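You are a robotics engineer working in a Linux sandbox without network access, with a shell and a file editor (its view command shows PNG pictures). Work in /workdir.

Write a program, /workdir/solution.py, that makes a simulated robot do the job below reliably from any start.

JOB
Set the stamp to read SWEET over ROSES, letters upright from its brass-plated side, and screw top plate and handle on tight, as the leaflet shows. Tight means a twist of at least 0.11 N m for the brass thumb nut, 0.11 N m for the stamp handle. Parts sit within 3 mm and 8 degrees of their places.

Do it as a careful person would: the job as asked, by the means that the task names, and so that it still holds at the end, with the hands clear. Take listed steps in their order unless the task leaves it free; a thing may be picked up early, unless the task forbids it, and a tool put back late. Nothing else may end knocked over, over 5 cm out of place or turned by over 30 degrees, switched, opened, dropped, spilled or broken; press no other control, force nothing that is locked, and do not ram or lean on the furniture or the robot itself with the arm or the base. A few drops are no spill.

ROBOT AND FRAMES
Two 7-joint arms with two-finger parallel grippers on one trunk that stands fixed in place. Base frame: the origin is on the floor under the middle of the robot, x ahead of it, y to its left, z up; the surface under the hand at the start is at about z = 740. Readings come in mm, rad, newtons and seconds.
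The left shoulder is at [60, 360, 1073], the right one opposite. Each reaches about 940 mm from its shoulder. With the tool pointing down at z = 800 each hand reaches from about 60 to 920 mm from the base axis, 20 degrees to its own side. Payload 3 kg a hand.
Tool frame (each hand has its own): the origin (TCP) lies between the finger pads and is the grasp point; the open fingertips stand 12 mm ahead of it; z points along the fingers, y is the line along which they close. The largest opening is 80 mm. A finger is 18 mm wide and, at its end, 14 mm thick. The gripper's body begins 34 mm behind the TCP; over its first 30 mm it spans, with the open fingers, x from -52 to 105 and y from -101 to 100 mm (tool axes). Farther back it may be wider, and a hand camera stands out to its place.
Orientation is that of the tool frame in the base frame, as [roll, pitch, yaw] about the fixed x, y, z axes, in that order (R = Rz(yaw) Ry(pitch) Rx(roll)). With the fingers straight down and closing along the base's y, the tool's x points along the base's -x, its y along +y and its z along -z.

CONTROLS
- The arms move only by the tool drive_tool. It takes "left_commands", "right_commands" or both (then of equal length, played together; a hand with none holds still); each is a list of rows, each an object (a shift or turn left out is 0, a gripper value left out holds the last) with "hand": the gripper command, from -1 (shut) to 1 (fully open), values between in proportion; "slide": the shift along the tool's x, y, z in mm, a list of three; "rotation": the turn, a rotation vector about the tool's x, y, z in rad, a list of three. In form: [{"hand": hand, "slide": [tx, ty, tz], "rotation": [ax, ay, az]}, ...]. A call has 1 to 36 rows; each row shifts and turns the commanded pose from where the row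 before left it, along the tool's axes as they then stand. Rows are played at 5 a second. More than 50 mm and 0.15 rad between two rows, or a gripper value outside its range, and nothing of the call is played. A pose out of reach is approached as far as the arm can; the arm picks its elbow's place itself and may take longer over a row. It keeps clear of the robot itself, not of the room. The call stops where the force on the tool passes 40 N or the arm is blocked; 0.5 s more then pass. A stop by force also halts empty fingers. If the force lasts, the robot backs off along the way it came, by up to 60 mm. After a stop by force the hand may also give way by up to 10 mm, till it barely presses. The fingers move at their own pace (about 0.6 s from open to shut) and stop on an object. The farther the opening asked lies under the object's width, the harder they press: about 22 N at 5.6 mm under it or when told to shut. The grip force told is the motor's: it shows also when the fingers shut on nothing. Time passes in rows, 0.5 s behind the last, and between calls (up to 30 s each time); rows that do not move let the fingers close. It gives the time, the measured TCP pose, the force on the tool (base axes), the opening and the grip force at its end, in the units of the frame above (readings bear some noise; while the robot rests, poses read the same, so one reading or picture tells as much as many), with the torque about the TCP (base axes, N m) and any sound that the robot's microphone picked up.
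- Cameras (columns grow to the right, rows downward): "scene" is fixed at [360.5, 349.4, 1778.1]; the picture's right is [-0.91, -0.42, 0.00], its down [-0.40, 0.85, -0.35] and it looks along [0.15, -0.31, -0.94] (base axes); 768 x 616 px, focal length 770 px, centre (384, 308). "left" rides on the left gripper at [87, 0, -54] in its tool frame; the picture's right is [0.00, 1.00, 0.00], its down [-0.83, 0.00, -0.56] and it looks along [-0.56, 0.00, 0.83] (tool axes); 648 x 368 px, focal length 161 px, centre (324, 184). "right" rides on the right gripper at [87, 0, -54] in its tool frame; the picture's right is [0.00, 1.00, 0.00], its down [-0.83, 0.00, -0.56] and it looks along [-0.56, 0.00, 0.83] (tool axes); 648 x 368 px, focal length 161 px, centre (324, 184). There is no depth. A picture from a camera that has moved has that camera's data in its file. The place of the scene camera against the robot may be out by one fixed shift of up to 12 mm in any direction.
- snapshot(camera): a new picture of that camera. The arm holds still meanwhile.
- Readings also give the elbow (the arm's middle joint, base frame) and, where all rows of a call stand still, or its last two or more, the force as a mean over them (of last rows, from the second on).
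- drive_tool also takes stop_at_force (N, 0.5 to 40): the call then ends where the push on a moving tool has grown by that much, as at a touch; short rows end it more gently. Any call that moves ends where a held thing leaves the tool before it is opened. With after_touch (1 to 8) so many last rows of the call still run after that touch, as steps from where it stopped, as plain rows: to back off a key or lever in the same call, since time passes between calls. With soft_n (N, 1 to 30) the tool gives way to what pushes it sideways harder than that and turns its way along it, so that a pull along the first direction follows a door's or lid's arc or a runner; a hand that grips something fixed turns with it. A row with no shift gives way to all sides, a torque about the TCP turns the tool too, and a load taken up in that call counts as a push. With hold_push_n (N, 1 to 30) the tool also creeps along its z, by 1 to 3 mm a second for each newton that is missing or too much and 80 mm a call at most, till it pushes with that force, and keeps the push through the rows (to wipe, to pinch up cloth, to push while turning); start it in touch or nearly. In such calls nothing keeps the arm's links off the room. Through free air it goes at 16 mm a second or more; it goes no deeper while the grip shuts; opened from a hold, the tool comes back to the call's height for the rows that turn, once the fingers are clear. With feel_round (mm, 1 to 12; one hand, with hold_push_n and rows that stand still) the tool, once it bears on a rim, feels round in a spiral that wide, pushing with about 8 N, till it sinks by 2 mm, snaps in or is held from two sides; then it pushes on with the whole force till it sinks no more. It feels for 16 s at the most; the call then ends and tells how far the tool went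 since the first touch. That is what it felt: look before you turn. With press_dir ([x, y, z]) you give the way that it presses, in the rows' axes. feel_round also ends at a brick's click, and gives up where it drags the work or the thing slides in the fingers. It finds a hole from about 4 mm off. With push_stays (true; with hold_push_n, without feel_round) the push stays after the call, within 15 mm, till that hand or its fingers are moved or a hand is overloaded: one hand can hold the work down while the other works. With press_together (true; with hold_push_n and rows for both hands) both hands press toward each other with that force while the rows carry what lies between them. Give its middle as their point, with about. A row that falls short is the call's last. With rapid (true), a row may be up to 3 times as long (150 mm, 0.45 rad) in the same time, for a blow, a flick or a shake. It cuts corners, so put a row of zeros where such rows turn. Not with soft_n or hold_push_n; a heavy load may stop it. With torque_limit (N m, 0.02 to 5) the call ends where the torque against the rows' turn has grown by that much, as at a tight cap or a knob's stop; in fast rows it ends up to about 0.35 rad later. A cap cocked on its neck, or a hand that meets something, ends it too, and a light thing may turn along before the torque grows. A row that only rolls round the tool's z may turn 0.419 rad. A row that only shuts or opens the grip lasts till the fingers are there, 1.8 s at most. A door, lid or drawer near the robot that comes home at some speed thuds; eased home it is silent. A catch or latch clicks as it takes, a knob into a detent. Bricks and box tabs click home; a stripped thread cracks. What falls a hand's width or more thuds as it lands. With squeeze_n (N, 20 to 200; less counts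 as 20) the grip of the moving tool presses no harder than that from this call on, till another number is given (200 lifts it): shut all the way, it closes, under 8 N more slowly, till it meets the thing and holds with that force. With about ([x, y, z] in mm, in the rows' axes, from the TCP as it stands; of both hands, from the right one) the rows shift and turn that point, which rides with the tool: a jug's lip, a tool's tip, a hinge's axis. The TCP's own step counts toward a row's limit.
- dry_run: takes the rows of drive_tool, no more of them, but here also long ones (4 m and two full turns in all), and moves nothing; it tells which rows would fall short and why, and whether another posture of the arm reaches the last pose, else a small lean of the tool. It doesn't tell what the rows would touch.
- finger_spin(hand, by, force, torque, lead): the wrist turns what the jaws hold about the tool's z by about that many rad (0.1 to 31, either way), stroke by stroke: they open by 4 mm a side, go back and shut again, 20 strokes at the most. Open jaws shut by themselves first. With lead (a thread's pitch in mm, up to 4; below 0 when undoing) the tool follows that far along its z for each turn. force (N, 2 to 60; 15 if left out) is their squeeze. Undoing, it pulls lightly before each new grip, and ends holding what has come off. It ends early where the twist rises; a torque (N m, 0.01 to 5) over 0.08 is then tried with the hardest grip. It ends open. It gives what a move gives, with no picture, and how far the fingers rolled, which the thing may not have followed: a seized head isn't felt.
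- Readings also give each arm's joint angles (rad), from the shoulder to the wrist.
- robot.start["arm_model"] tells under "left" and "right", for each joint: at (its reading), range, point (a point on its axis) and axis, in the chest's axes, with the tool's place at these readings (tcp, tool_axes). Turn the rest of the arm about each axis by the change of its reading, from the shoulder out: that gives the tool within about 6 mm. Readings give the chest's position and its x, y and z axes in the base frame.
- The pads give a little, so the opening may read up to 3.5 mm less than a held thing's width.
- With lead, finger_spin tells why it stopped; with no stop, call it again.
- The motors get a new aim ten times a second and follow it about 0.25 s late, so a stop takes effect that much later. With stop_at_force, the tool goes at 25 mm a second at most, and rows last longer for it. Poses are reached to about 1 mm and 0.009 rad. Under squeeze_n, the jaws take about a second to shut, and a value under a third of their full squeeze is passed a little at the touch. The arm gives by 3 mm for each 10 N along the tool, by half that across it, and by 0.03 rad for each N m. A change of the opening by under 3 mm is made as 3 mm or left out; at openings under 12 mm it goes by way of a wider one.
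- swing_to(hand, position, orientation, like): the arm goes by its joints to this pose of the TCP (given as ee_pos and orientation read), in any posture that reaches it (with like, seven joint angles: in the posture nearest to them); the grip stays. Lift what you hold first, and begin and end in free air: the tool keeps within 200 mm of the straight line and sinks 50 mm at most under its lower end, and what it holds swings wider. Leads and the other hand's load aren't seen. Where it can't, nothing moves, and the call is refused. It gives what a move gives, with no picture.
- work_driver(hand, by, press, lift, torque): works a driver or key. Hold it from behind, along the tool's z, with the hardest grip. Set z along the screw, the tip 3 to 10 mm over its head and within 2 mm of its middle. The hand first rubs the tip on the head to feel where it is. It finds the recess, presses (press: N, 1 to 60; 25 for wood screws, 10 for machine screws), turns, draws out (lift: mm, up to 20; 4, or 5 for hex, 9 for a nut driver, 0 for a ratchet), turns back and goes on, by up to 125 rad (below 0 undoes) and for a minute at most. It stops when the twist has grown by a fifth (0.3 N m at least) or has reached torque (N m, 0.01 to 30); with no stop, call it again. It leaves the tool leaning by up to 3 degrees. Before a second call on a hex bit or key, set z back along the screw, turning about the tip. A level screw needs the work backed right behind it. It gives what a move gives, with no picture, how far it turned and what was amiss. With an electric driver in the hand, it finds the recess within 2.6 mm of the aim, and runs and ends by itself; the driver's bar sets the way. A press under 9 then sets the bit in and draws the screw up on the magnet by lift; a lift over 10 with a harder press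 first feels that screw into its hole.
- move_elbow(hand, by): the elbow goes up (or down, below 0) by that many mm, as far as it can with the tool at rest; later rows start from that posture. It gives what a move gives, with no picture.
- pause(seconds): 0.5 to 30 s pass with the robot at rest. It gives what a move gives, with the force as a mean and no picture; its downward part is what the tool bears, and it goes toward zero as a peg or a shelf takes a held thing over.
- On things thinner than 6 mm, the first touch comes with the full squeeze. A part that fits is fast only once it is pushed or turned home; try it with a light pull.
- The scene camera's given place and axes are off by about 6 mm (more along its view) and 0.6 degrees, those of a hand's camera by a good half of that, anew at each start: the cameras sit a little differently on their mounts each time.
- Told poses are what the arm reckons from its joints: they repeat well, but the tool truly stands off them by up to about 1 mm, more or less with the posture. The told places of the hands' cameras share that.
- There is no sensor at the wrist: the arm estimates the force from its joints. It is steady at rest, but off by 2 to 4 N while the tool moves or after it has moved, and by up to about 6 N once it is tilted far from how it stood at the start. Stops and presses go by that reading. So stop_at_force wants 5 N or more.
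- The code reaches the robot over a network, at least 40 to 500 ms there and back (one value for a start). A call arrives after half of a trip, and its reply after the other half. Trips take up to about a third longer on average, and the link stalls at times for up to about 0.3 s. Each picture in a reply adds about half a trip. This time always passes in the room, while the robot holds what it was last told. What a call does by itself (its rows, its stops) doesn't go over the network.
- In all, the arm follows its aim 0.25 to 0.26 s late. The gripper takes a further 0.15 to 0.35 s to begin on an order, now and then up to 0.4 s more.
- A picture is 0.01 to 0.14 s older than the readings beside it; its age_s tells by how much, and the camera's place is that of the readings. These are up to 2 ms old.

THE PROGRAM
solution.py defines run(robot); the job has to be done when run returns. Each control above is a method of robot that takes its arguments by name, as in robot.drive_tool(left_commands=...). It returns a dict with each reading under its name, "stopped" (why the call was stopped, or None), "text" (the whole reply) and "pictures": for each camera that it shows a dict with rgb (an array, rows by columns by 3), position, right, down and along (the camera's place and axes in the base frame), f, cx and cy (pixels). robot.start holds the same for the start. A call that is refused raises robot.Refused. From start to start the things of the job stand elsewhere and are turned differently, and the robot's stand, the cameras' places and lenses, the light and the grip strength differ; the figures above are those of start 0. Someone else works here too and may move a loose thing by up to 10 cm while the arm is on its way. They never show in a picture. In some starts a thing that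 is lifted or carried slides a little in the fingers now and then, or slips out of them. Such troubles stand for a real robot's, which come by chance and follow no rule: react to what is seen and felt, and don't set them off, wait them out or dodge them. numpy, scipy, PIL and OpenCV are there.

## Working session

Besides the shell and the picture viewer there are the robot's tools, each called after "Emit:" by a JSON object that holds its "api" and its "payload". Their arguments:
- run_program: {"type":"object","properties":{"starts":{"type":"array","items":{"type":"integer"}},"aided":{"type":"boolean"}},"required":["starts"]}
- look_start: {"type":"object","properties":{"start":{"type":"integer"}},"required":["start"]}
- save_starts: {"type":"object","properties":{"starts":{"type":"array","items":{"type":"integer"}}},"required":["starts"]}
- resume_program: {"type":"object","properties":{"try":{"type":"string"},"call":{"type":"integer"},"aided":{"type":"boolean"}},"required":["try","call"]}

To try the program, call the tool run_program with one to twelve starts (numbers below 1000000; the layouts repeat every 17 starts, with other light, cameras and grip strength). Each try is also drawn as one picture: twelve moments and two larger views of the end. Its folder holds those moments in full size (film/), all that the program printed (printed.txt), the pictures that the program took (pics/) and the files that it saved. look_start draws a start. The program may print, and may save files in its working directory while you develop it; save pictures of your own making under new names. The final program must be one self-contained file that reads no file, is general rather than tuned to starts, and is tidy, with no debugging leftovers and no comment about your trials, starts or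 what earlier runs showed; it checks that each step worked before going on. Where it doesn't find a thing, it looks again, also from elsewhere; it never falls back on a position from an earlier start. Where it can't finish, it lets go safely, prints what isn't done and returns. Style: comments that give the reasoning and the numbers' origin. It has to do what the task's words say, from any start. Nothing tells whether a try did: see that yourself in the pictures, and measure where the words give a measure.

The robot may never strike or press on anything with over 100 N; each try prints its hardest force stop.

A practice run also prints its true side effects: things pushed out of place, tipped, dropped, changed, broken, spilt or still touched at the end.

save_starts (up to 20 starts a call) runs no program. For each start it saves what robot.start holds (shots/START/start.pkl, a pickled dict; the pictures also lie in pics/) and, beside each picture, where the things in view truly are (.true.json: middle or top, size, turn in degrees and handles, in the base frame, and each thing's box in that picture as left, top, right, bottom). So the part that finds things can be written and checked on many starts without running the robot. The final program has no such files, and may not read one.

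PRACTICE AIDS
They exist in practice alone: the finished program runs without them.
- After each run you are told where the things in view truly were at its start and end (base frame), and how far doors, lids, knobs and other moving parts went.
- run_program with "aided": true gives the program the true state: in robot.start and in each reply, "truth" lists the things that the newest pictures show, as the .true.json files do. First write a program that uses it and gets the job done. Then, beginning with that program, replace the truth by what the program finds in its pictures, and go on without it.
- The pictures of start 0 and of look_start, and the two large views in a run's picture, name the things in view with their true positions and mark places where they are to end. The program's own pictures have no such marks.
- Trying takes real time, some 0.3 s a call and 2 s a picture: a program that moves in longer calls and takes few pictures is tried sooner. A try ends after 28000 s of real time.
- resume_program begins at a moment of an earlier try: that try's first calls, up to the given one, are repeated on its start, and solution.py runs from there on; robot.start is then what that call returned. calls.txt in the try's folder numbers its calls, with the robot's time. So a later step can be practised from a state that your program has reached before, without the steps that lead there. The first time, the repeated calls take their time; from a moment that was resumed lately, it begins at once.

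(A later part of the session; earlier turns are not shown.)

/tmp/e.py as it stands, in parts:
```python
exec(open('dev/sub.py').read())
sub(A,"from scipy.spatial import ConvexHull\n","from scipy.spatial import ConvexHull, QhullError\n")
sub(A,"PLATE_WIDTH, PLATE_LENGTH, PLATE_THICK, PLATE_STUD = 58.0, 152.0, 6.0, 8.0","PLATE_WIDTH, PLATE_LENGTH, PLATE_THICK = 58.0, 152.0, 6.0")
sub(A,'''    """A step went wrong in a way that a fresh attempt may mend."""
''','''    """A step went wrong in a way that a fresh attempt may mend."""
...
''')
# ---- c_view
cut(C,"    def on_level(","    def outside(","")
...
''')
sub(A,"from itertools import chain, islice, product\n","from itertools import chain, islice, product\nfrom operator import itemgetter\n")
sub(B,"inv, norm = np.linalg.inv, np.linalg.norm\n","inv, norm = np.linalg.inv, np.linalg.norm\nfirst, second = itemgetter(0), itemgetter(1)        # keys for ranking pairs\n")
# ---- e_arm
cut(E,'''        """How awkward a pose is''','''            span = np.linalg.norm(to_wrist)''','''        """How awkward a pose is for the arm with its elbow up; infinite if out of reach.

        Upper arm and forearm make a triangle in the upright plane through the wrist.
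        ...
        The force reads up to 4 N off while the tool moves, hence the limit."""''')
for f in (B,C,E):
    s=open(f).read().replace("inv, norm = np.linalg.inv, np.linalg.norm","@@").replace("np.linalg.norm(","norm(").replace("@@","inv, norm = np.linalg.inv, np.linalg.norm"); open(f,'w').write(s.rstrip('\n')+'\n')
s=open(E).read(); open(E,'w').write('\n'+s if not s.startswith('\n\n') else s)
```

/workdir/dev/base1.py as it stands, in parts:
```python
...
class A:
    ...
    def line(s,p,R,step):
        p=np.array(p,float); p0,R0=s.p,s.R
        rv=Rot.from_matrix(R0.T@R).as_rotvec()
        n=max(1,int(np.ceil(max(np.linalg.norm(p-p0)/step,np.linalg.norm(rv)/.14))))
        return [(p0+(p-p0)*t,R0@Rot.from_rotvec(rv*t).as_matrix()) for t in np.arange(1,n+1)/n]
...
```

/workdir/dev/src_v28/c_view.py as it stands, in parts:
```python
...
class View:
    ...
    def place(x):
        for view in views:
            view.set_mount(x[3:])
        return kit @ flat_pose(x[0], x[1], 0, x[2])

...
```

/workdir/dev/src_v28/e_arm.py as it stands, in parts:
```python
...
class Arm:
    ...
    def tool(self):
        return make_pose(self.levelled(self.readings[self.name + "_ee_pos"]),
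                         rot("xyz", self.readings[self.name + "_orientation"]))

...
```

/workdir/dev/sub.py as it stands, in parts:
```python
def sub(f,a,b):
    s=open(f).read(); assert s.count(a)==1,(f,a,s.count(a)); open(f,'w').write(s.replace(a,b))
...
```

```bash
cd /workdir; sed -n 1,300p src/g_job.py
```

```text
# --------------------------------------------------------------------------------------
# The job
# --------------------------------------------------------------------------------------
@dataclass
class Step:
    name: str
    kind: Kind
    seat: np.ndarray        # the part's pose in the holder's frame
    letter: str = None


PLATE_TOP = POST_TOP + PLATE_THICK
# The leaflet's order. A letter reads toward the holder's -y when seen from the brass plate.
STEPS = ([Step(f"letter {k % 5 + 1} of {WORDS[k // 5]}", LETTER,
               flat_pose(*POCKETS[k], DECK_TOP - HEAD_FOOT, -np.pi / 2), letter)
          for k, letter in enumerate("".join(WORDS))]
         + [Step("the top plate", PLATE, flat_pose(0, 0, POST_TOP, 0)),
            Step("the left thumb nut", NUT, flat_pose(0, STUD_Y, PLATE_TOP, 0)),
            Step("the right thumb nut", NUT, flat_pose(0, -STUD_Y, PLATE_TOP, 0)),
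            Step("the handle", HANDLE, flat_pose(0, 0, PLATE_TOP, 0))])


@dataclass
class Fit:
    """How a part meets its seat. Heights count from where it is home."""
    aparts: tuple           # how far it is off the middle; up to the first it goes in
    heights: tuple          # and how high it then comes to bear
    entered: float          # under this height it is surely in
    lowest: float           # it is lowered no farther


# A block's narrower rubber goes 3 mm into a pocket that its stem still misses. The fingers
# can't follow it down between the letters. Nuts and handle ride up their hollow's chamfer.
FITS = {LETTER: Fit((0.45, 0.5, 1.45, 1.55), (0.0, 13.0, 13.0, 15.8), 11.0, 8.5),
        PLATE: Fit((0.7, 0.9), (0.0, 13.0), 6.0, -3.0),
        NUT: Fit((0.8, 2.2), (5.2, 7.7), 6.4, 0.0),
        HANDLE: Fit((0.8, 2.2), (5.2, 8.0), 7.2, 0.0)}
TWISTS = {NUT: 0.165, HANDLE: 0.22}     # well over the 0.11 asked: the reading is coarse
LEAST_TWIST = 0.13
PITCH = 0.8             # of the M5 studs
SEATED = 2.5            # a touch is good to 1.6 mm; what isn't seated stands 4 mm or more higher

# The left arm's places (the right one's are their mirror images) from which to look for the
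# board: x, y, z, lean.
LOOKOUTS = ((560, 220, 1000, 0.2), (700, 350, 1050, 0.2), (450, 120, 1050, 0.0))
# Its views of its half of the kit, in the kit's frame: x, y, z, yaw, lean. The first six cover
# the table; the turned and leaning ones tell the camera's place on the hand from the kit's.
TOUR = ((-200, 290, 160, 0, 0), (-200, 90, 160, 0, 0), (-60, 90, 160, 0, 0),
        (50, 90, 160, 0, 0), (50, 290, 160, 0, 0), (-60, 290, 160, 0, 0),
        (-10, 187, 110, 1.4, 0), (-40, 187, 110, 0, 0.4), (0, 187, 110, 0, -0.4),
        (-10, 187, 110, -1.4, 0), (0, 20, 125, 0, 0))
# Further views when something has gone wrong: a part may have rolled far, or be hidden.
WIDE_TOUR = ((-320, 50, 160, 0, 0), (-320, 260, 160, 0, 0), (-220, 440, 160, 0, 0),
             (0, 440, 160, 0, 0), (20, 150, 130, -0.8, -0.3), (-120, 60, 130, 0.8, 0))
PARKED = (570, 550, 940)        # out of the other arm's way, and clear of the work
UNFOLDED = 530.0        # with the TCP so far from the shoulder, the upper arm leans forward
HOVER = 50.0            # over a grip: the camera sees the part clear of the fingers
PATIENCE = 24           # mishaps, before it gives up


class Job:
    """What is known of the table, and the steps of the work on it."""

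    def __init__(self, robot):
        readings = dict(robot.start)
        self.arms = [Arm(robot, name, readings) for name in ("left", "right")]
        self.kit = None
        self.holder = np.eye(4)         # its pose in the kit's frame
        self.leaflet, self.heaps = [], np.zeros((0, 3))
        self.loose, self.done = [], []  # the parts that lie about, the steps that are finished
        self.placed = None              # once this step's part is in: the arm, and its pose there
        self.misses = []                # places where a part was believed to be and was not
        self.mishaps = 0

    # ---- What is where -----------------------------------------------------------------
    def seated(self, step):
        """A step's part as it is to sit."""
        return Part(step.kind, self.kit @ self.holder @ step.seat)

    def fitted_boxes(self, but=None):
        return [box for step in self.done if step.kind is not but
                for box in self.seated(step).boxes()]

    def screens(self):
        """What hides things from the cameras; the plate is clear."""
        return [box.moved(self.kit) for box in [DECK] + POSTS] + self.fitted_boxes(but=PLATE)

    def relief(self, without=None):
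        boxes = [box.moved(self.kit) for box in [BOARD] + FIXTURES]
        boxes += [box for part in self.loose if part is not without for box in part.boxes()]
        return Relief(self.kit[2, 3], boxes + self.fitted_boxes() + self.leaflet, self.heaps)

    def doubts(self, part):
        return sum(norm(part.middle - miss) < 15 for miss in self.misses)

    def approach(self, arms, point):
        """The arm and its pose that put the shut fingers on a point most easily."""
        relief, tools = self.relief(), [grip_pose(point, point[2], yaw, 0) for yaw in ALL_ROUND]
        return min(product(arms, tools),
                   key=lambda option: effort(option[0], relief, shifted(option[1], 20 * UP), 0))

    def look_out(self):
        """Find the board roughly, from high above."""
        for x, y, z, lean in LOOKOUTS:
            for arm in self.arms:
                arm.move(tool_pose((x, arm.side * y, z), 0, lean))
            kit = find_kit([arm.look() for arm in self.arms])
            if kit is not None:
                self.kit = at_height(kit, TABLE_Z)
                return
        raise Mishap("the project board was not found")

    def level(self, arm):
        """Touch the nearer rack's top, so that the arm knows its height over the kit."""
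        for y in (187, 232, 142):       # somewhere else, should something lie there
            point = carry(self.kit, (-25, arm.side * y, RACK_TOP))
            height = self.touch(*self.approach([arm], point), 40, 20)
            if height is not None and abs(height) < 6:
                arm.zero = height
                return
        self.kit = None
        raise Mishap("the rack was not met where it was seen")

    def tour(self, arm):
        """Pictures of the arm's half of the table."""
        if arm.zero is None:
            self.level(arm)
        stations, relief, views = list(TOUR), self.relief(), []
        if self.mishaps:        # from other places each time
            scatter = np.random.default_rng(self.mishaps).uniform(-1, 1, np.shape(WIDE_TOUR))
            stations += list(WIDE_TOUR + scatter * (30, 30, 0, 0.5, 0))
        for x, y, z, yaw, lean in stations:
            place = carry(self.kit, (x, arm.side * y, z))
            pose = tool_pose(place, arm.heading(place) + arm.side * yaw if yaw else 0, lean)
            for shift in sorted(range(-150, 300, 10), key=abs):     # as near as it easily gets
                near = shifted(pose, shift * unit((arm.shoulder - place) * (1, 1, 0)))
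                if arm.strain(near) + relief.cramp(carry(near, hand_points(80))) < 1.5:
                    self.travel(arm, near, 80)
                    views.append(arm.look())
                    break
        return views

    def calibrated_views(self):
        """Both arms' tours, brought to agree on where the kit is."""
        tours, kits = [self.tour(arm) for arm in self.arms], []
        for arm, views in zip(self.arms, tours):
            arm.mount, kit, share = calibrate(views, self.kit)
            kits.append(kit)
            if share < 0.6:
                self.kit = None
                raise Mishap("the board is not where it was")
        self.kit = shifted(kits[0], (kits[1] - kits[0])[:3, 3] / 2)
        for views, kit in zip(tours, kits):
            for view in views:
                view.correct(self.kit @ inv(kit))
        return tours[0] + tours[1]

    def survey(self):
        """Find all that lies about."""
        views = self.calibrated_views()
        self.leaflet, self.heaps = find_surroundings(views, self.kit)
        fitted = [self.seated(step) for step in self.done]
        for view in views:
            weigh_colours(view, self.kit, self.fitted_boxes(), self.leaflet)
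        shelves = [shelf.moved(self.kit) for shelf in SHELVES]
        shelves += [part.boxes()[0] for part in fitted + self.loose if part.kind is PLATE]
        parts = find_parts(views, shelves, fitted)
        # The plate is not moved before all blocks are in: one may lie on it, but not under it.
        self.loose = [part for part in parts if part.kind is not LETTER]
        if all(part.kind is not PLATE for part in fitted):
            self.loose += filter(None, [find_plate(views, self.kit, self.relief())])
        self.loose += [part for part in parts if part.kind is LETTER]

    def measure_holder(self, view, hiding):
        """Bring the kit's and the holder's frames up to date."""
        screens = self.screens() + hiding
        kit = sight_kit(view, self.kit, screens)
        if kit is None:
            raise Mishap("the board is not where it was")
        self.kit, self.holder = kit, inv(kit) @ sight_holder(view, kit, len(self.done), screens)

    # ---- Moving ------------------------------------------------------------------------
    def high(self, pose):
        return at_height(pose, max(pose[2, 3], self.kit[2, 3] + TRAVEL))

    def cross(self, arm, goal, opening=None):
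        """Rise, go over everything to the place above goal, and come down to it."""
        relief = self.relief()
        points = hand_points(round(arm.opening if opening is None else opening))
        if arm.grip:
            held = Part(arm.grip.kind, arm.grip.hold)
            points = np.vstack([points] + [box.surface(5) for box in held.boxes()])
        if arm.tool[2, 3] < self.high(arm.tool)[2, 3] - 2:
            arm.move(self.high(arm.tool), step=25)
        # The shoulder flips, if at all, where the upper arm passes the upright. Near
        # that place it takes only a small swing to undo it.
        out = (goal[:3, 3] - arm.shoulder) * (1, 1, 0)
        upright = arm.shoulder + unit(out) * min(norm(out), UNFOLDED)
        upright = at_height(tool_pose(upright, tool_angles(goal)[0]), self.kit[2, 3] + 190)
        for _ in range(2):
            if arm.flipped or (arm.joints[1] < 0 and norm(out) > UNFOLDED):
                arm.move(*route(arm, relief, upright, points), opening=opening)
                if arm.flipped:
                    arm.swing(upright)
            arm.move(*route(arm, relief, self.high(goal), points), opening=opening)
            if not arm.flipped:
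                break
        if goal[2, 3] < self.high(goal)[2, 3] - 2:
            arm.move(goal, step=25)

    def park(self, arm):
        rest = tool_pose(np.multiply(PARKED, (1, arm.side, 1)))
        if norm((arm.tool - rest)[:3, 3]) > 10:
            try:
                self.cross(arm, rest)
            except Mishap:
                arm.retreat(rest)

    def travel(self, arm, goal, opening=None):
        """Cross to goal, with the other arm out of the way."""
        for other in self.arms:
            if other is not arm:
                self.park(other)
        self.cross(arm, goal, opening)

    def touch(self, arm, tool, above, below):
        """How far over this pose the shut fingers meet something; None if they don't."""
        self.travel(arm, shifted(tool, above * UP), 0)
        height = (arm.tool - tool)[2, 3] if arm.feel(shifted(tool, -below * UP)) else None
        arm.move(shifted(tool, (above + max(height or 0, 0)) * UP), step=15)
        return height

    # ---- Picking up and putting down ---------------------------------------------------
    def candidates(self, step):
        """The parts that would do for a step; failing those, blocks that can't be read yet."""
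        alike = [part for part in self.loose if part.kind is step.kind]
        parts = ([part for part in alike if part.letter == step.letter]
                 or [part for part in alike if part.letter is None])
        if not parts:
            raise Mishap("its part was not found")
        # One that has fallen on the holder goes first, a doubtful one last.
        deck = DECK.moved(self.kit)
        ranks = [self.doubts(part) - 1.5 * (deck.top(part.middle) > 0) for part in parts]
        return [part for part, rank in zip(parts, ranks) if rank == min(ranks)]

    def choose(self, step, shifts):
        """The part to take for a step, how to take it, and whether that is to its seat."""
        def best(parts, planner, goal):
            options = [(part, planner(self.arms, self.relief(part), part, goal)) for part in parts]
            return min(options, key=lambda option: option[1].cost, default=(None, Plan()))

        parts = self.candidates(step)
        part, seating = best(parts, plan_seating, self.seated(step).pose)
        if seating.cost < 4 + 2 * shifts:
            return part, seating, True
        # It is awkward: a second grip from an open place is safer. Failing that, make room.
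        neighbours = [other for other in self.loose
                      if other.kind is not PLATE and 0 < norm(other.middle - part.middle) < 70]
        for others in (parts, neighbours):
            other, shifting = best(others, plan_shifting, self.kit)
            if shifting.cost < seating.cost:
                return other, shifting, False
            if seating.cost < np.inf:
                return part, seating, True
        raise Mishap("its part is out of reach")

    def lookouts_over(self, part, plan, opening):
        """Poses from which to look at a part closely; the last is over its grip."""
        arm, tool, relief = plan.arm, plan.grip.tool, self.relief(part)
        yaw, lean = tool_angles(tool)

        def drawback(hover):
            aslant = max(0.0, 0.65 - steepness(carry(hover, CAMERA), part))
            return (effort(arm, relief, hover, opening) + 25 * aslant
                    + 3 * abs(tool_angles(hover)[1]) + (hover - tool)[2, 3] / 40)

        around = []
        if part.kind is NUT and (self.mishaps or part.tilt > 0.1):      # it may have fallen over
            above = part.middle + (HOVER + 10) * UP
            around = [tool_pose(above, yaw + turn) @ make_pose((30, 0, 0)) for turn in QUARTERS[1:]]
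            around = [pose for pose in around if effort(arm, relief, pose, opening) < 4]
        leans = {np.clip(lean, -limit, limit) for limit in (0.25, 0.4, MOST_LEAN)}
        hovers = [tool_pose(tool[:3, 3] + (HOVER + more) * UP, yaw, other)
                  for more, other in product((0, 20, 45), leans)]
        return around + [min(hovers, key=drawback)]

    def confirm(self, part, plan, slack):
        """Look at a part closely and fit the grip to it; returns whether the plan still holds."""
        arm, tool, views = plan.arm, plan.grip.tool, []
        opening = max(plan.grip.opening, 46)        # so that it shows between the fingers
        for pose in self.lookouts_over(part, plan, opening):
            self.travel(arm, pose, opening)
            views.append(arm.look())
            sight_kit(views[-1], self.kit, self.screens())
            weigh_colours(views[-1], self.kit, self.fitted_boxes(), self.leaflet)
        found = recognise(views, self.relief(part), part)
        if found is None:
            self.misses.append(part.middle)
```

```bash
cd /workdir; sed -n 301,560p src/g_job.py
```

```text
            arm.tried.append(tool)
            raise Mishap(f"the {part.kind.name} is not where it was")
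        change, (yaw, lean) = found.pose @ inv(part.pose), tool_angles(tool)
        same = (norm(found.middle - part.middle) < 2.5 * slack and found.letter == part.letter
                and np.abs(change - np.eye(4))[:3, :3].max() < 0.15 * slack)
        part.pose, part.letter = found.pose, found.letter
        position = carry(change, tool[:3, 3]) - views[-1].lifted * UP
        plan.grip.tool = tool_pose(position, yaw + yaw_of(change), lean)
        return same

    def pick(self, part, plan):
        """Grip the part, and check by the opening that it is between the pads."""
        arm, grip = plan.arm, plan.grip
        arm.tried.append(grip.tool)
        arm.move(shifted(grip.tool, HOVER * UP), opening=grip.opening)
        if arm.feel(grip.tool, 5, 8) and arm.tool[2, 3] > grip.tool[2, 3] + 3:
            raise Mishap(f"the fingers met something over the {part.kind.name}")
        arm.settle(grip.tool, 0.5, 2)
        arm.set_opening(0)
        width = arm.opening + 0.8       # the pads give by so much
        tolerance = 4.8 if part.kind is NUT and part.lying else 1.6     # it may be end to end
        if abs(width - grip.width) > tolerance:
            arm.set_opening(grip.opening)
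            raise Mishap(f"the grip on the {part.kind.name} failed")
        # The fingers centre it along their line; across it, it stays where it was.
        grip.hold = shifted(grip.hold, (inv(arm.tool) @ grip.tool)[:3, 3] * (1, 0, 1))
        grip.width, arm.grip = width, grip
        self.loose.remove(part)

    def put_down(self, arm, release):
        """Lower the held part till it touches, and let go; returns the part as it was then."""
        grip = arm.grip
        self.travel(arm, shifted(release, 14 * UP))
        if not arm.feel(shifted(release, -8 * UP), 2):
            raise Mishap(f"the {grip.kind.name} met no ground")
        part = Part(grip.kind, arm.tool @ grip.hold)
        arm.let_go(grip.opening)
        arm.move(shifted(arm.tool, 40 * UP), step=10)
        return part

    def shift(self, part, plan):
        """Set the held part down as planned. It settles into the nearest of its ways to rest."""
        kind, down = part.kind, self.put_down(plan.arm, plan.release)
        if kind is PLATE:
            part.pose = laid_down(self.relief(), down.pose)
        else:
            tilt, height = min(kind.rests, key=lambda rest: abs(rest[0] - down.tilt))
            yaw = down.heading if np.sin(tilt) > 0.1 else yaw_of(down.pose)
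            level = Part(kind, plan.release @ plan.grip.hold).bottom
            part.pose = resting(kind, (*down.middle[:2], level + height), yaw, tilt)
        self.loose.append(part)

    def fetch(self, step):
        """Get the step's part into the fingers, upright and so that it can be seated."""
        shifts, slack = 0, 1.0
        for _ in range(24):
            part, plan, direct = self.choose(step, shifts)
            if not self.confirm(part, plan, slack):
                slack = min(slack + 0.5, 4.0)       # looks from two sides need not agree finely
                continue
            self.pick(part, plan)
            if direct:
                return plan
            self.shift(part, plan)
            shifts, slack = shifts + 1, 1.0
        raise Mishap("its part could not be got ready")

    # ---- Seating -----------------------------------------------------------------------
    def aim(self, step, plan):
        """Carry the part over its seat and measure both. Gives the tool's pose for home,
        and how far a block's face is seen off its place across the fingers."""
        arm, kind, hold = plan.arm, step.kind, plan.grip.hold
        turn = inv(self.seated(step).pose) @ plan.release @ hold    # the symmetry that was chosen
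        turn = flat_pose(0, 0, 0, yaw_of(turn) if kind is not LETTER else 0)
        self.travel(arm, self.high(plan.release))
        view, seen = arm.look(), None
        self.measure_holder(view, [] if kind is PLATE else Part(kind, view.tool @ hold).boxes())
        if kind is LETTER:
            face = match_face([view], [view.tool @ hold], 8, step.letter)
            seen = (inv(view.tool) @ face.pose - hold)[0, 3]
            if face.score < 0.45 or abs(seen) > 6:
                raise Mishap("the block has slid in the fingers")
        home = self.seated(step).pose @ turn @ inv(hold)
        return tool_pose(home[:3, 3] - view.lifted * UP, *tool_angles(home)), seen

    def insert(self, arm, kind, home, seen):
        """Lower the part until it enters. Where it comes to bear on a rim, lift it and try
        the likeliest place that is left; sliding it over the rim would drag the board along.

        The belief is over where the seat is and how far the part has sagged in the fingers.
        """
        fit, step = FITS[kind], 0.15
        places, sags = level_grid((0, 0, 0), 5, 5, step), np.arange(-2, 5.1, 0.25)[:, None, None]
        # To the slanting camera, a sag of 1 mm looks like a shift of 1.5 mm.
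        aside = 0 * sags if seen is None else seen - 1.5 * sags
        off_aim = norm(places + 0.7 * aside[..., None] * home[:3, 0], axis=-1)
        belief = (bell(sags, 0.5) + 0.02) * bell(aside, 1.2) * bell(off_aim, 0.6)
        start = fit.heights[-1] + 8
        for _ in range(20):
            chance = ndimage.gaussian_filter(belief.sum(0), 0.5 / step)     # the arm's own scatter
            goal = shifted(home, places[np.unravel_index(chance.argmax(), chance.shape)])
            arm.move(shifted(goal, start * UP), step=15)
            arm.settle(shifted(goal, start * UP))
            arm.feel(shifted(goal, fit.lowest * UP))
            *off, height = (arm.tool - home)[:3, 3]
            apart = norm(places[..., :2] - off, axis=-1)
            bearing = np.maximum(sags + np.interp(apart, fit.aparts, fit.heights), fit.lowest)
            agreement = bell(height - bearing, 0.4)
            belief *= ndimage.gaussian_filter(agreement, (0, 0.25 / step, 0.25 / step)) + 0.01
            inside = belief[:, apart < fit.aparts[0] + 0.3].sum() / belief.sum()
            if height < fit.entered or inside > 0.95:
                return
            start = max(fit.heights[-1], height) + 2.5
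            arm.move(at_height(arm.tool, home[2, 3] + start))
        raise Mishap(f"the {kind.name} did not enter")

    def release(self, arm, home):
        """The fingers don't fit between the letters: a block slides down the rest of its pocket."""
        if arm.grip.kind is LETTER:
            arm.move(at_height(arm.tool, home[2, 3] + 10.5))
        arm.let_go(arm.grip.width + 12)

    def gap(self, step):
        """Press lightly on the placed part's top; returns how far it is over its seat."""
        (arm, home), top = self.placed, carry(self.seated(step).pose, UP * step.kind.height)
        tool = grip_pose(top, top[2], *tool_angles(home))
        clear = max(arm.tool[2, 3], tool[2, 3] + 18)        # of the part, before the fingers shut
        arm.move(at_height(arm.tool, clear), step=15)
        return self.touch(arm, tool, 18, 7)

    def not_seated(self, step):
        """The mishap that a step's part turns out not to be in its place."""
        self.placed = None
        self.misses.append(self.seated(step).middle)
        return Mishap(f"{step.name} is not seated")

    def screw(self, step):
        """Spin the part down its stud until it has twice taken the twist and sinks no more."""
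        (arm, home), kind, foot = self.placed, step.kind, self.seated(step).pose[:3, 3]
        twist, opening, stops, last = TWISTS[kind], kind.width + 16, 0, np.inf
        # The fingertips stay 1.5 mm higher than they first took it, well clear of the plate.
        around = grip_pose(foot, foot[2] + kind.height - kind.grip_depth + 1.5, *tool_angles(home))
        # One turn catches the thread, so that the part stays when it is let go.
        reached = arm.grip is not None and arm.spin(2 * np.pi, PITCH, twist, opening)
        for _ in range(12):
            gap = self.gap(step)
            if gap is None or not -SEATED < gap < 10:
                raise self.not_seated(step)
            sank = last - gap > PITCH / 2
            stops = reached + (0 if sank else stops)
            if stops >= 2 and gap < SEATED:
                return
            if not sank and not reached:        # the fingers slip round it before that twist
                twist = max(twist - 0.02, LEAST_TWIST)
            arm.set_opening(opening)
            arm.feel(around, 4, 8)
            turn = np.clip(2 * np.pi * (gap / PITCH + 1), 2 * np.pi, 31)
            # The tool is already as low as it will need to be, so it hardly follows the thread.
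            reached, last = arm.spin(turn, PITCH / 8, twist, opening), gap
        raise Mishap(f"the {kind.name} did not get tight")

    def verify(self, step):
        """Feel that the part is down on its seat, and read a letter once more."""
        arm, gap = self.placed[0], self.gap(step)
        seated = gap is not None and abs(gap) < SEATED
        if seated and step.kind is LETTER:
            arm.move(self.high(arm.tool), step=15, opening=40)
            view = arm.look()
            self.measure_holder(view, self.seated(step).boxes())
            seated = match_face([view], [self.seated(step).pose], 3, step.letter).score > 0.6
        if not seated:
            raise self.not_seated(step)

    def notice_placed(self, step):
        """A mishap may have left the step's part in its place all the same."""
        seated = self.seated(step)
        # Right over a stud, a nut or the handle can only be on it, however it looks.
        most_tilt = {LETTER: 0.2, PLATE: 0.04}.get(step.kind, np.inf)
        most_turn = 0.2 if step.kind is LETTER else np.inf
        for part in self.loose:
            if (part.kind is step.kind and part.letter == step.letter and self.doubts(part) < 2
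                    and norm((part.middle - seated.middle) / (4, 4, 10)) < 1
                    and part.tilt < most_tilt
                    and abs(yaw_of(inv(seated.pose) @ part.pose)) < most_turn):
                self.loose.remove(part)
                self.placed = self.approach(self.arms, carry(seated.pose, UP * step.kind.height))
                return

    def do(self, step):
        """Bring a step's part to its seat, and check that it is home."""
        self.notice_placed(step)
        if self.placed is None:
            plan = self.fetch(step)
            home, seen = self.aim(step, plan)
            self.insert(plan.arm, step.kind, home, seen)
            self.placed = (plan.arm, home)
            if step.kind not in TWISTS:
                self.release(plan.arm, home)
        if step.kind in TWISTS:
            self.screw(step)
        else:
            self.verify(step)
        self.placed = None
        self.done.append(step)

    # ---- The whole ---------------------------------------------------------------------
    def free_hands(self):
        """Put what is still held back where it was taken, and open the fingers."""
        for arm in self.arms:
            if arm.grip:
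                try:
                    self.put_down(arm, arm.grip.tool)
                except Mishap as mishap:
                    print(f"Putting the part back: {mishap}.")
            arm.let_go(min(max(arm.opening + 10, 36), 80))

    def work(self):
        """Do the steps in order. After a mishap, look at the whole table again and go on."""
        while len(self.done) < len(STEPS) and self.mishaps < PATIENCE:
            try:
                if self.mishaps:
                    self.free_hands()
                if self.kit is None:
                    self.look_out()
                self.survey()
                for step in STEPS[len(self.done):]:
                    self.do(step)
            except TROUBLES as trouble:
                print(f"At {STEPS[len(self.done)].name}: {trouble}.")
                self.mishaps += 1

    def finish(self):
        """Get the hands clear and tell how far the job is done."""
        try:
            self.free_hands()
            if self.kit is not None:
                for arm in self.arms:
                    self.park(arm)
        except TROUBLES as trouble:
            print(f"Clearing the hands: {trouble}.")
        left = ", ".join(step.name for step in STEPS[len(self.done):])
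        print(f"Not done: {left}." if left else "The stamp is set and screwed tight.")


def run(robot):
    job = Job(robot)
    job.work()
    job.finish()
```

```bash
cd /workdir; for f in a_head b_geom c_view e_arm; do cp dev/src_v28/$f.py src/$f.py; done
python3 - <<'EOF'
s=open('/tmp/e.py').read()
s=s.replace('''sub(A,\'\'\'    """A step went wrong''','''sub(B,\'\'\'    """A step went wrong''')
open('/tmp/e2.py','w').write(s)
EOF
grep -n "class Mishap" src/*.py; tail -5 src/a_head.py | cat -A | cut -c1-100; head -8 src/b_geom.py | cat -A | cut -c1-100
```

```text
src/b_geom.py:2:class Mishap(Exception):
BLOCK_HEIGHT, HEAD_FOOT, STEM_FOOT = 32.0, 16.0, 3.0$
PLATE_WIDTH, PLATE_LENGTH, PLATE_THICK, PLATE_STUD = 58.0, 152.0, 6.0, 8.0$
$
WORDS = ("SWEET", "ROSES")          # far row, near row$
$
$
class Mishap(Exception):$
    """A step went wrong in a way that a fresh attempt may mend."""$
$
$
# --------------------------------------------------------------------------------------$
# Geometry$
# --------------------------------------------------------------------------------------$
```

```bash
cd /workdir; cat > src/a_head.py <<'EOF'
"""Set the title stamp to SWEET over ROSES and screw its plate and handle on.

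Plan
  1. Find the project board and calibrate both hand cameras on its racks.
  2. Survey the table for the loose parts.
  3. Follow the leaflet: far row, near row, top plate, thumb nuts, handle.

Each part is looked at again right before it is gripped, measured in the fingers and
checked in its place. A part that lies on its side is first stood up, and one that
cannot go to its place in one grip is first set down nearer. After any mishap the part
is searched for anew and the step is repeated.

Units are mm, rad, N and N m. A pose is a 4 x 4 matrix.
"""
from dataclasses import dataclass
from functools import lru_cache
from itertools import chain, islice, product
from operator import itemgetter

import cv2
import numpy as np
from scipy import ndimage
from scipy.spatial import ConvexHull, QhullError
from scipy.spatial.transform import Rotation

# --------------------------------------------------------------------------------------
# Dimensions, measured in calibrated hand-camera pictures. The kit's frame lies on the
# table under the holder's middle; x points away from the brass plate, y to the left.
# --------------------------------------------------------------------------------------
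TABLE_Z = 740.0                     # from the task; each arm makes it exact by a touch
BOARD_TOP, RACK_TOP, REST_TOP = 9.0, 16.0, 17.0
DECK_TOP = 27.0                     # the holder's face with the pockets
POST_TOP = 43.0                     # its two posts, level with the seated letters
STUD_TOP, STUD_Y, STUD_RADIUS = 56.0, 67.0, 2.5
POCKET, POCKET_PITCH, ROW_X = 16.0, 22.0, 17.0
RACK_HOLE = 16.5
RACK_HOLES = [(x, side * 187.0 + y) for side in (1, -1)
              for x, y in ((20, -52), (20, 0), (20, 52), (-40, -26), (-40, 26))]
REST_X, REST_Y = -125.0, 40.0       # the two rests that carry the plate

HEAD, STEM, RUBBER = 19.0, 15.0, 13.0           # widths of a letter block's three steps
BLOCK_HEIGHT, HEAD_FOOT, STEM_FOOT = 32.0, 16.0, 3.0
PLATE_WIDTH, PLATE_LENGTH, PLATE_THICK = 58.0, 152.0, 6.0

WORDS = ("SWEET", "ROSES")          # far row, near row


class Mishap(Exception):
    """A step went wrong in a way that a fresh attempt may mend."""


# A fit breaks down on a picture that shows too little; fresh pictures mend that as well.
TROUBLES = (Mishap, ValueError, IndexError, QhullError, cv2.error)
EOF
cat > src/b_geom.py <<'EOF'


# --------------------------------------------------------------------------------------
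# Geometry
# --------------------------------------------------------------------------------------
inv, norm = np.linalg.inv, np.linalg.norm
first, second = itemgetter(0), itemgetter(1)        # keys for ranking pairs
UP = np.array([0.0, 0.0, 1.0])


def rot(axis, angle):
    return Rotation.from_euler(axis, angle).as_matrix()


def make_pose(origin=(0, 0, 0), axes=np.eye(3)):
    pose = np.eye(4)
    pose[:3, :3], pose[:3, 3] = axes, origin
    return pose


def flat_pose(x, y, z, yaw):
    return make_pose((x, y, z), rot("z", yaw))


def small_pose(six):
    """The pose of a shift (first three numbers) and a rotation vector (last three)."""
    return make_pose(six[:3], Rotation.from_rotvec(six[3:]).as_matrix())


def shifted(pose, shift):
    return make_pose(pose[:3, 3] + shift, pose[:3, :3])


def at_height(pose, z):
    return shifted(pose, UP * (z - pose[2, 3]))


def turned(pose, turns):
    """The pose turned about its own z by each of these angles."""
    return [pose @ flat_pose(0, 0, 0, turn) for turn in turns]


def carry(pose, points):
    return np.asarray(points, float) @ pose[:3, :3].T + pose[:3, 3]


def yaw_of(pose):
    return float(np.arctan2(pose[1, 0], pose[0, 0]))


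def wrap(angle):
    return (angle + np.pi) % (2 * np.pi) - np.pi


def unit(v):
    return v / np.maximum(norm(v, axis=-1, keepdims=True), 1e-9)


def bell(x, width):
    """A bell curve with long tails, for errors that are now and then much larger."""
    return (1 + (x / width) ** 2 / 5) ** -3


def circle(degrees, span=360):
    """Angles in rad, in steps of so many degrees."""
    return np.radians(np.arange(0, span, degrees))


def level_grid(centre, half_x, half_y, step):
    """Points on the level plane through centre; rows run along x, columns along y."""
    xs, ys = (np.arange(-int(half / step), int(half / step) + 1) for half in (half_x, half_y))
    return np.stack(np.meshgrid(xs, ys, [0.0], indexing="ij"), -1)[:, :, 0] * step + centre


def level_shifts(reach, step):
    return level_grid((0, 0, 0), reach, reach, step).reshape(-1, 3)


def cube_shifts(reach, step):
    return np.array(list(product(np.arange(-reach, reach + step / 2, step), repeat=3)))


@dataclass
class Box:
    """A cuboid, by its least and greatest corner in the frame of a pose."""
    low: tuple
    high: tuple
    pose: np.ndarray = None

    def __post_init__(self):
        self.low, self.high = np.array(self.low, float), np.array(self.high, float)
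        self.pose = np.eye(4) if self.pose is None else self.pose

    def moved(self, pose):
        return Box(self.low, self.high, pose @ self.pose)

    def corners(self):
        return carry(self.pose, list(product(*zip(self.low, self.high))))

    def distance(self, points):
        """Distance of each point from the surface, below zero inside."""
        local = carry(inv(self.pose), points)
        out = np.maximum(self.low - local, local - self.high)
        return norm(np.maximum(out, 0), axis=-1) + np.minimum(out.max(-1), 0)

    def crossing(self, starts, ends, grow=0.0):
        """The share of each line's length at which it enters; infinite if it misses."""
        back = inv(self.pose)
        start = carry(back, starts)
        way = carry(back, ends) - start
        way[np.abs(way) < 1e-9] = 1e-9
        a, b = (self.low - grow - start) / way, (self.high + grow - start) / way
        enter, leave = np.minimum(a, b).max(-1), np.maximum(a, b).min(-1)
        return np.where((enter < leave) & (leave > 0), enter, np.inf)

    def top(self, points):
        """The height of its upper side at these places; minus infinity beside it."""
        ground = np.asarray(points) * (1, 1, 0)
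        return 2000 * (1 - self.crossing(ground + 2000 * UP, ground))

    def surface(self, spacing):
        """Points all over its faces."""
        ticks = [np.linspace(a, b, int(np.ceil((b - a) / spacing)) + 1)
                 for a, b in zip(self.low, self.high)]
        grid = np.stack(np.meshgrid(*ticks), -1).reshape(-1, 3)
        return carry(self.pose, grid[((grid == self.low) | (grid == self.high)).any(1)])


def slab(x, y, size_x, size_y, bottom, top):
    return Box((x - size_x / 2, y - size_y / 2, bottom), (x + size_x / 2, y + size_y / 2, top))


# ---- The kit ---------------------------------------------------------------------------
BOARD = slab(-55, 0, 260, 600, 0, BOARD_TOP)
RACKS = [slab(-10, side * 187, 100, 144, 0, RACK_TOP) for side in (1, -1)]
RESTS = [slab(REST_X, side * REST_Y, 36, 12, 0, REST_TOP) for side in (1, -1)]
CORNER_STOPS = [slab(x, y, 20, 20, 0, RACK_TOP) for x, y in product((33, -33), (73, -73))]
DECK = slab(0, 0, 72, 152, BOARD_TOP, DECK_TOP)
POSTS = [slab(0, side * STUD_Y, 32, 16, DECK_TOP, POST_TOP) for side in (1, -1)]
STUDS = [slab(0, side * STUD_Y, 5, 5, POST_TOP, STUD_TOP) for side in (1, -1)]
BRASS_PLATE = slab(-37, 0, 2, 50, 11, 25)
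FIXTURES = RACKS + RESTS + CORNER_STOPS + [DECK, BRASS_PLATE] + POSTS + STUDS
# Where a loose part may rest: the table round the board, the board, the racks, and the
# holder, on which a block can be deep in a pocket, in its mouth, or on top of others.
SHELVES = ([slab(-300, 0, 230, 1040, -1, 0), slab(165, 0, 180, 1040, -1, 0)]
           + [slab(-55, side * 410, 260, 220, -1, 0) for side in (1, -1)]
           + [BOARD] + RACKS + [DECK]
           + [slab(0, 0, 50, 110, 0, top) for top in (DECK_TOP - 16, DECK_TOP - 3, POST_TOP)])
POCKETS = [(x, (2 - k) * POCKET_PITCH) for x in (ROW_X, -ROW_X) for k in range(5)]
BLOCK = [slab(0, 0, HEAD, HEAD, HEAD_FOOT, BLOCK_HEIGHT),
         slab(0, 0, STEM, STEM, STEM_FOOT, HEAD_FOOT),
         slab(0, 0, RUBBER, RUBBER, 0, STEM_FOOT)]


# ---- The hand --------------------------------------------------------------------------
CAMERA = np.array([87.0, 0.0, -54.0])       # in the tool's frame, from the task
DOWN = np.diag([-1.0, 1.0, -1.0])


def hand_boxes(opening):
    """The gripper in its tool frame: the task's figures, refined from pictures of it."""
    boxes = [Box((-21, -102, -70), (21, 102, -34)),             # body
             Box((-32, -102, -125), (32, 102, -70)),
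             Box((-52, -18, -90), (-28, 18, -40)),              # the box on its back
             Box((-18, -15, -24), (18, 15, 0), make_pose((83, 0, -52), rot("y", -0.6))),
             Box((20, -8, -104), (90, 8, -72)),                 # camera, above, and its stalk
             Box((-60, -60, -280), (60, 60, -125))]             # wrist
    for side in (1, -1):                                        # each finger, in three steps
        for inner, outer, half, low, high in ((0, 14, 9, -8, 12), (3, 21, 10, -21, -8),
                                              (6, 28, 11, -34, -21)):
            a, b = sorted((side * (opening / 2 + inner), side * (opening / 2 + outer)))
            boxes.append(Box((-half, a, low), (half, b, high)))
    return boxes


def tool_pose(position, yaw=0.0, lean=0.0):
    """Fingers down, closing along a level line. At yaw 0 the camera is on the robot's
    side. A lean above 0 turns the tool about the closing line and lifts the camera."""
    return make_pose(position, rot("z", yaw) @ DOWN @ rot("y", lean))


def tool_angles(tool):
    """Yaw and lean of a tool pose."""
    yaw = np.arctan2(-tool[0, 1], tool[1, 1])
    along = DOWN @ rot("z", -yaw) @ tool[:3, 2]
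    return float(yaw), float(np.arctan2(along[0], along[2]))
EOF
python3 - <<'EOF'
s=open('/tmp/e.py').read()
i=s.index('# ---- c_view')
body=s[i:]
body=body.replace('''sub(A,"from itertools import chain, islice, product\\n","from itertools import chain, islice, product\\nfrom operator import itemgetter\\n")\n''','')
j=body.index('sub(B,"inv, norm'); k=body.index('\n',j)
body=body[:j]+body[k+1:]
body=body.replace('for f in (B,C,E):','for f in (C,E):')
body=body[:body.index("s=open(E).read(); open(E,'w').write('\\n'+s")]
open('/tmp/e2.py','w').write("exec(open('dev/sub.py').read())\n"+body)
EOF
python3 /tmp/e2.py; head -3 src/c_view.py src/e_arm.py | cat -A | cut -c1-60; awk 'length>100{print FILENAME": "FNR": "length}' src/*.py
```

```text
==> src/c_view.py <==$
$
# ----------------------------------------------------------
# Pictures and model fitting$
$
==> src/e_arm.py <==$
$
# ----------------------------------------------------------
# The arms$
```

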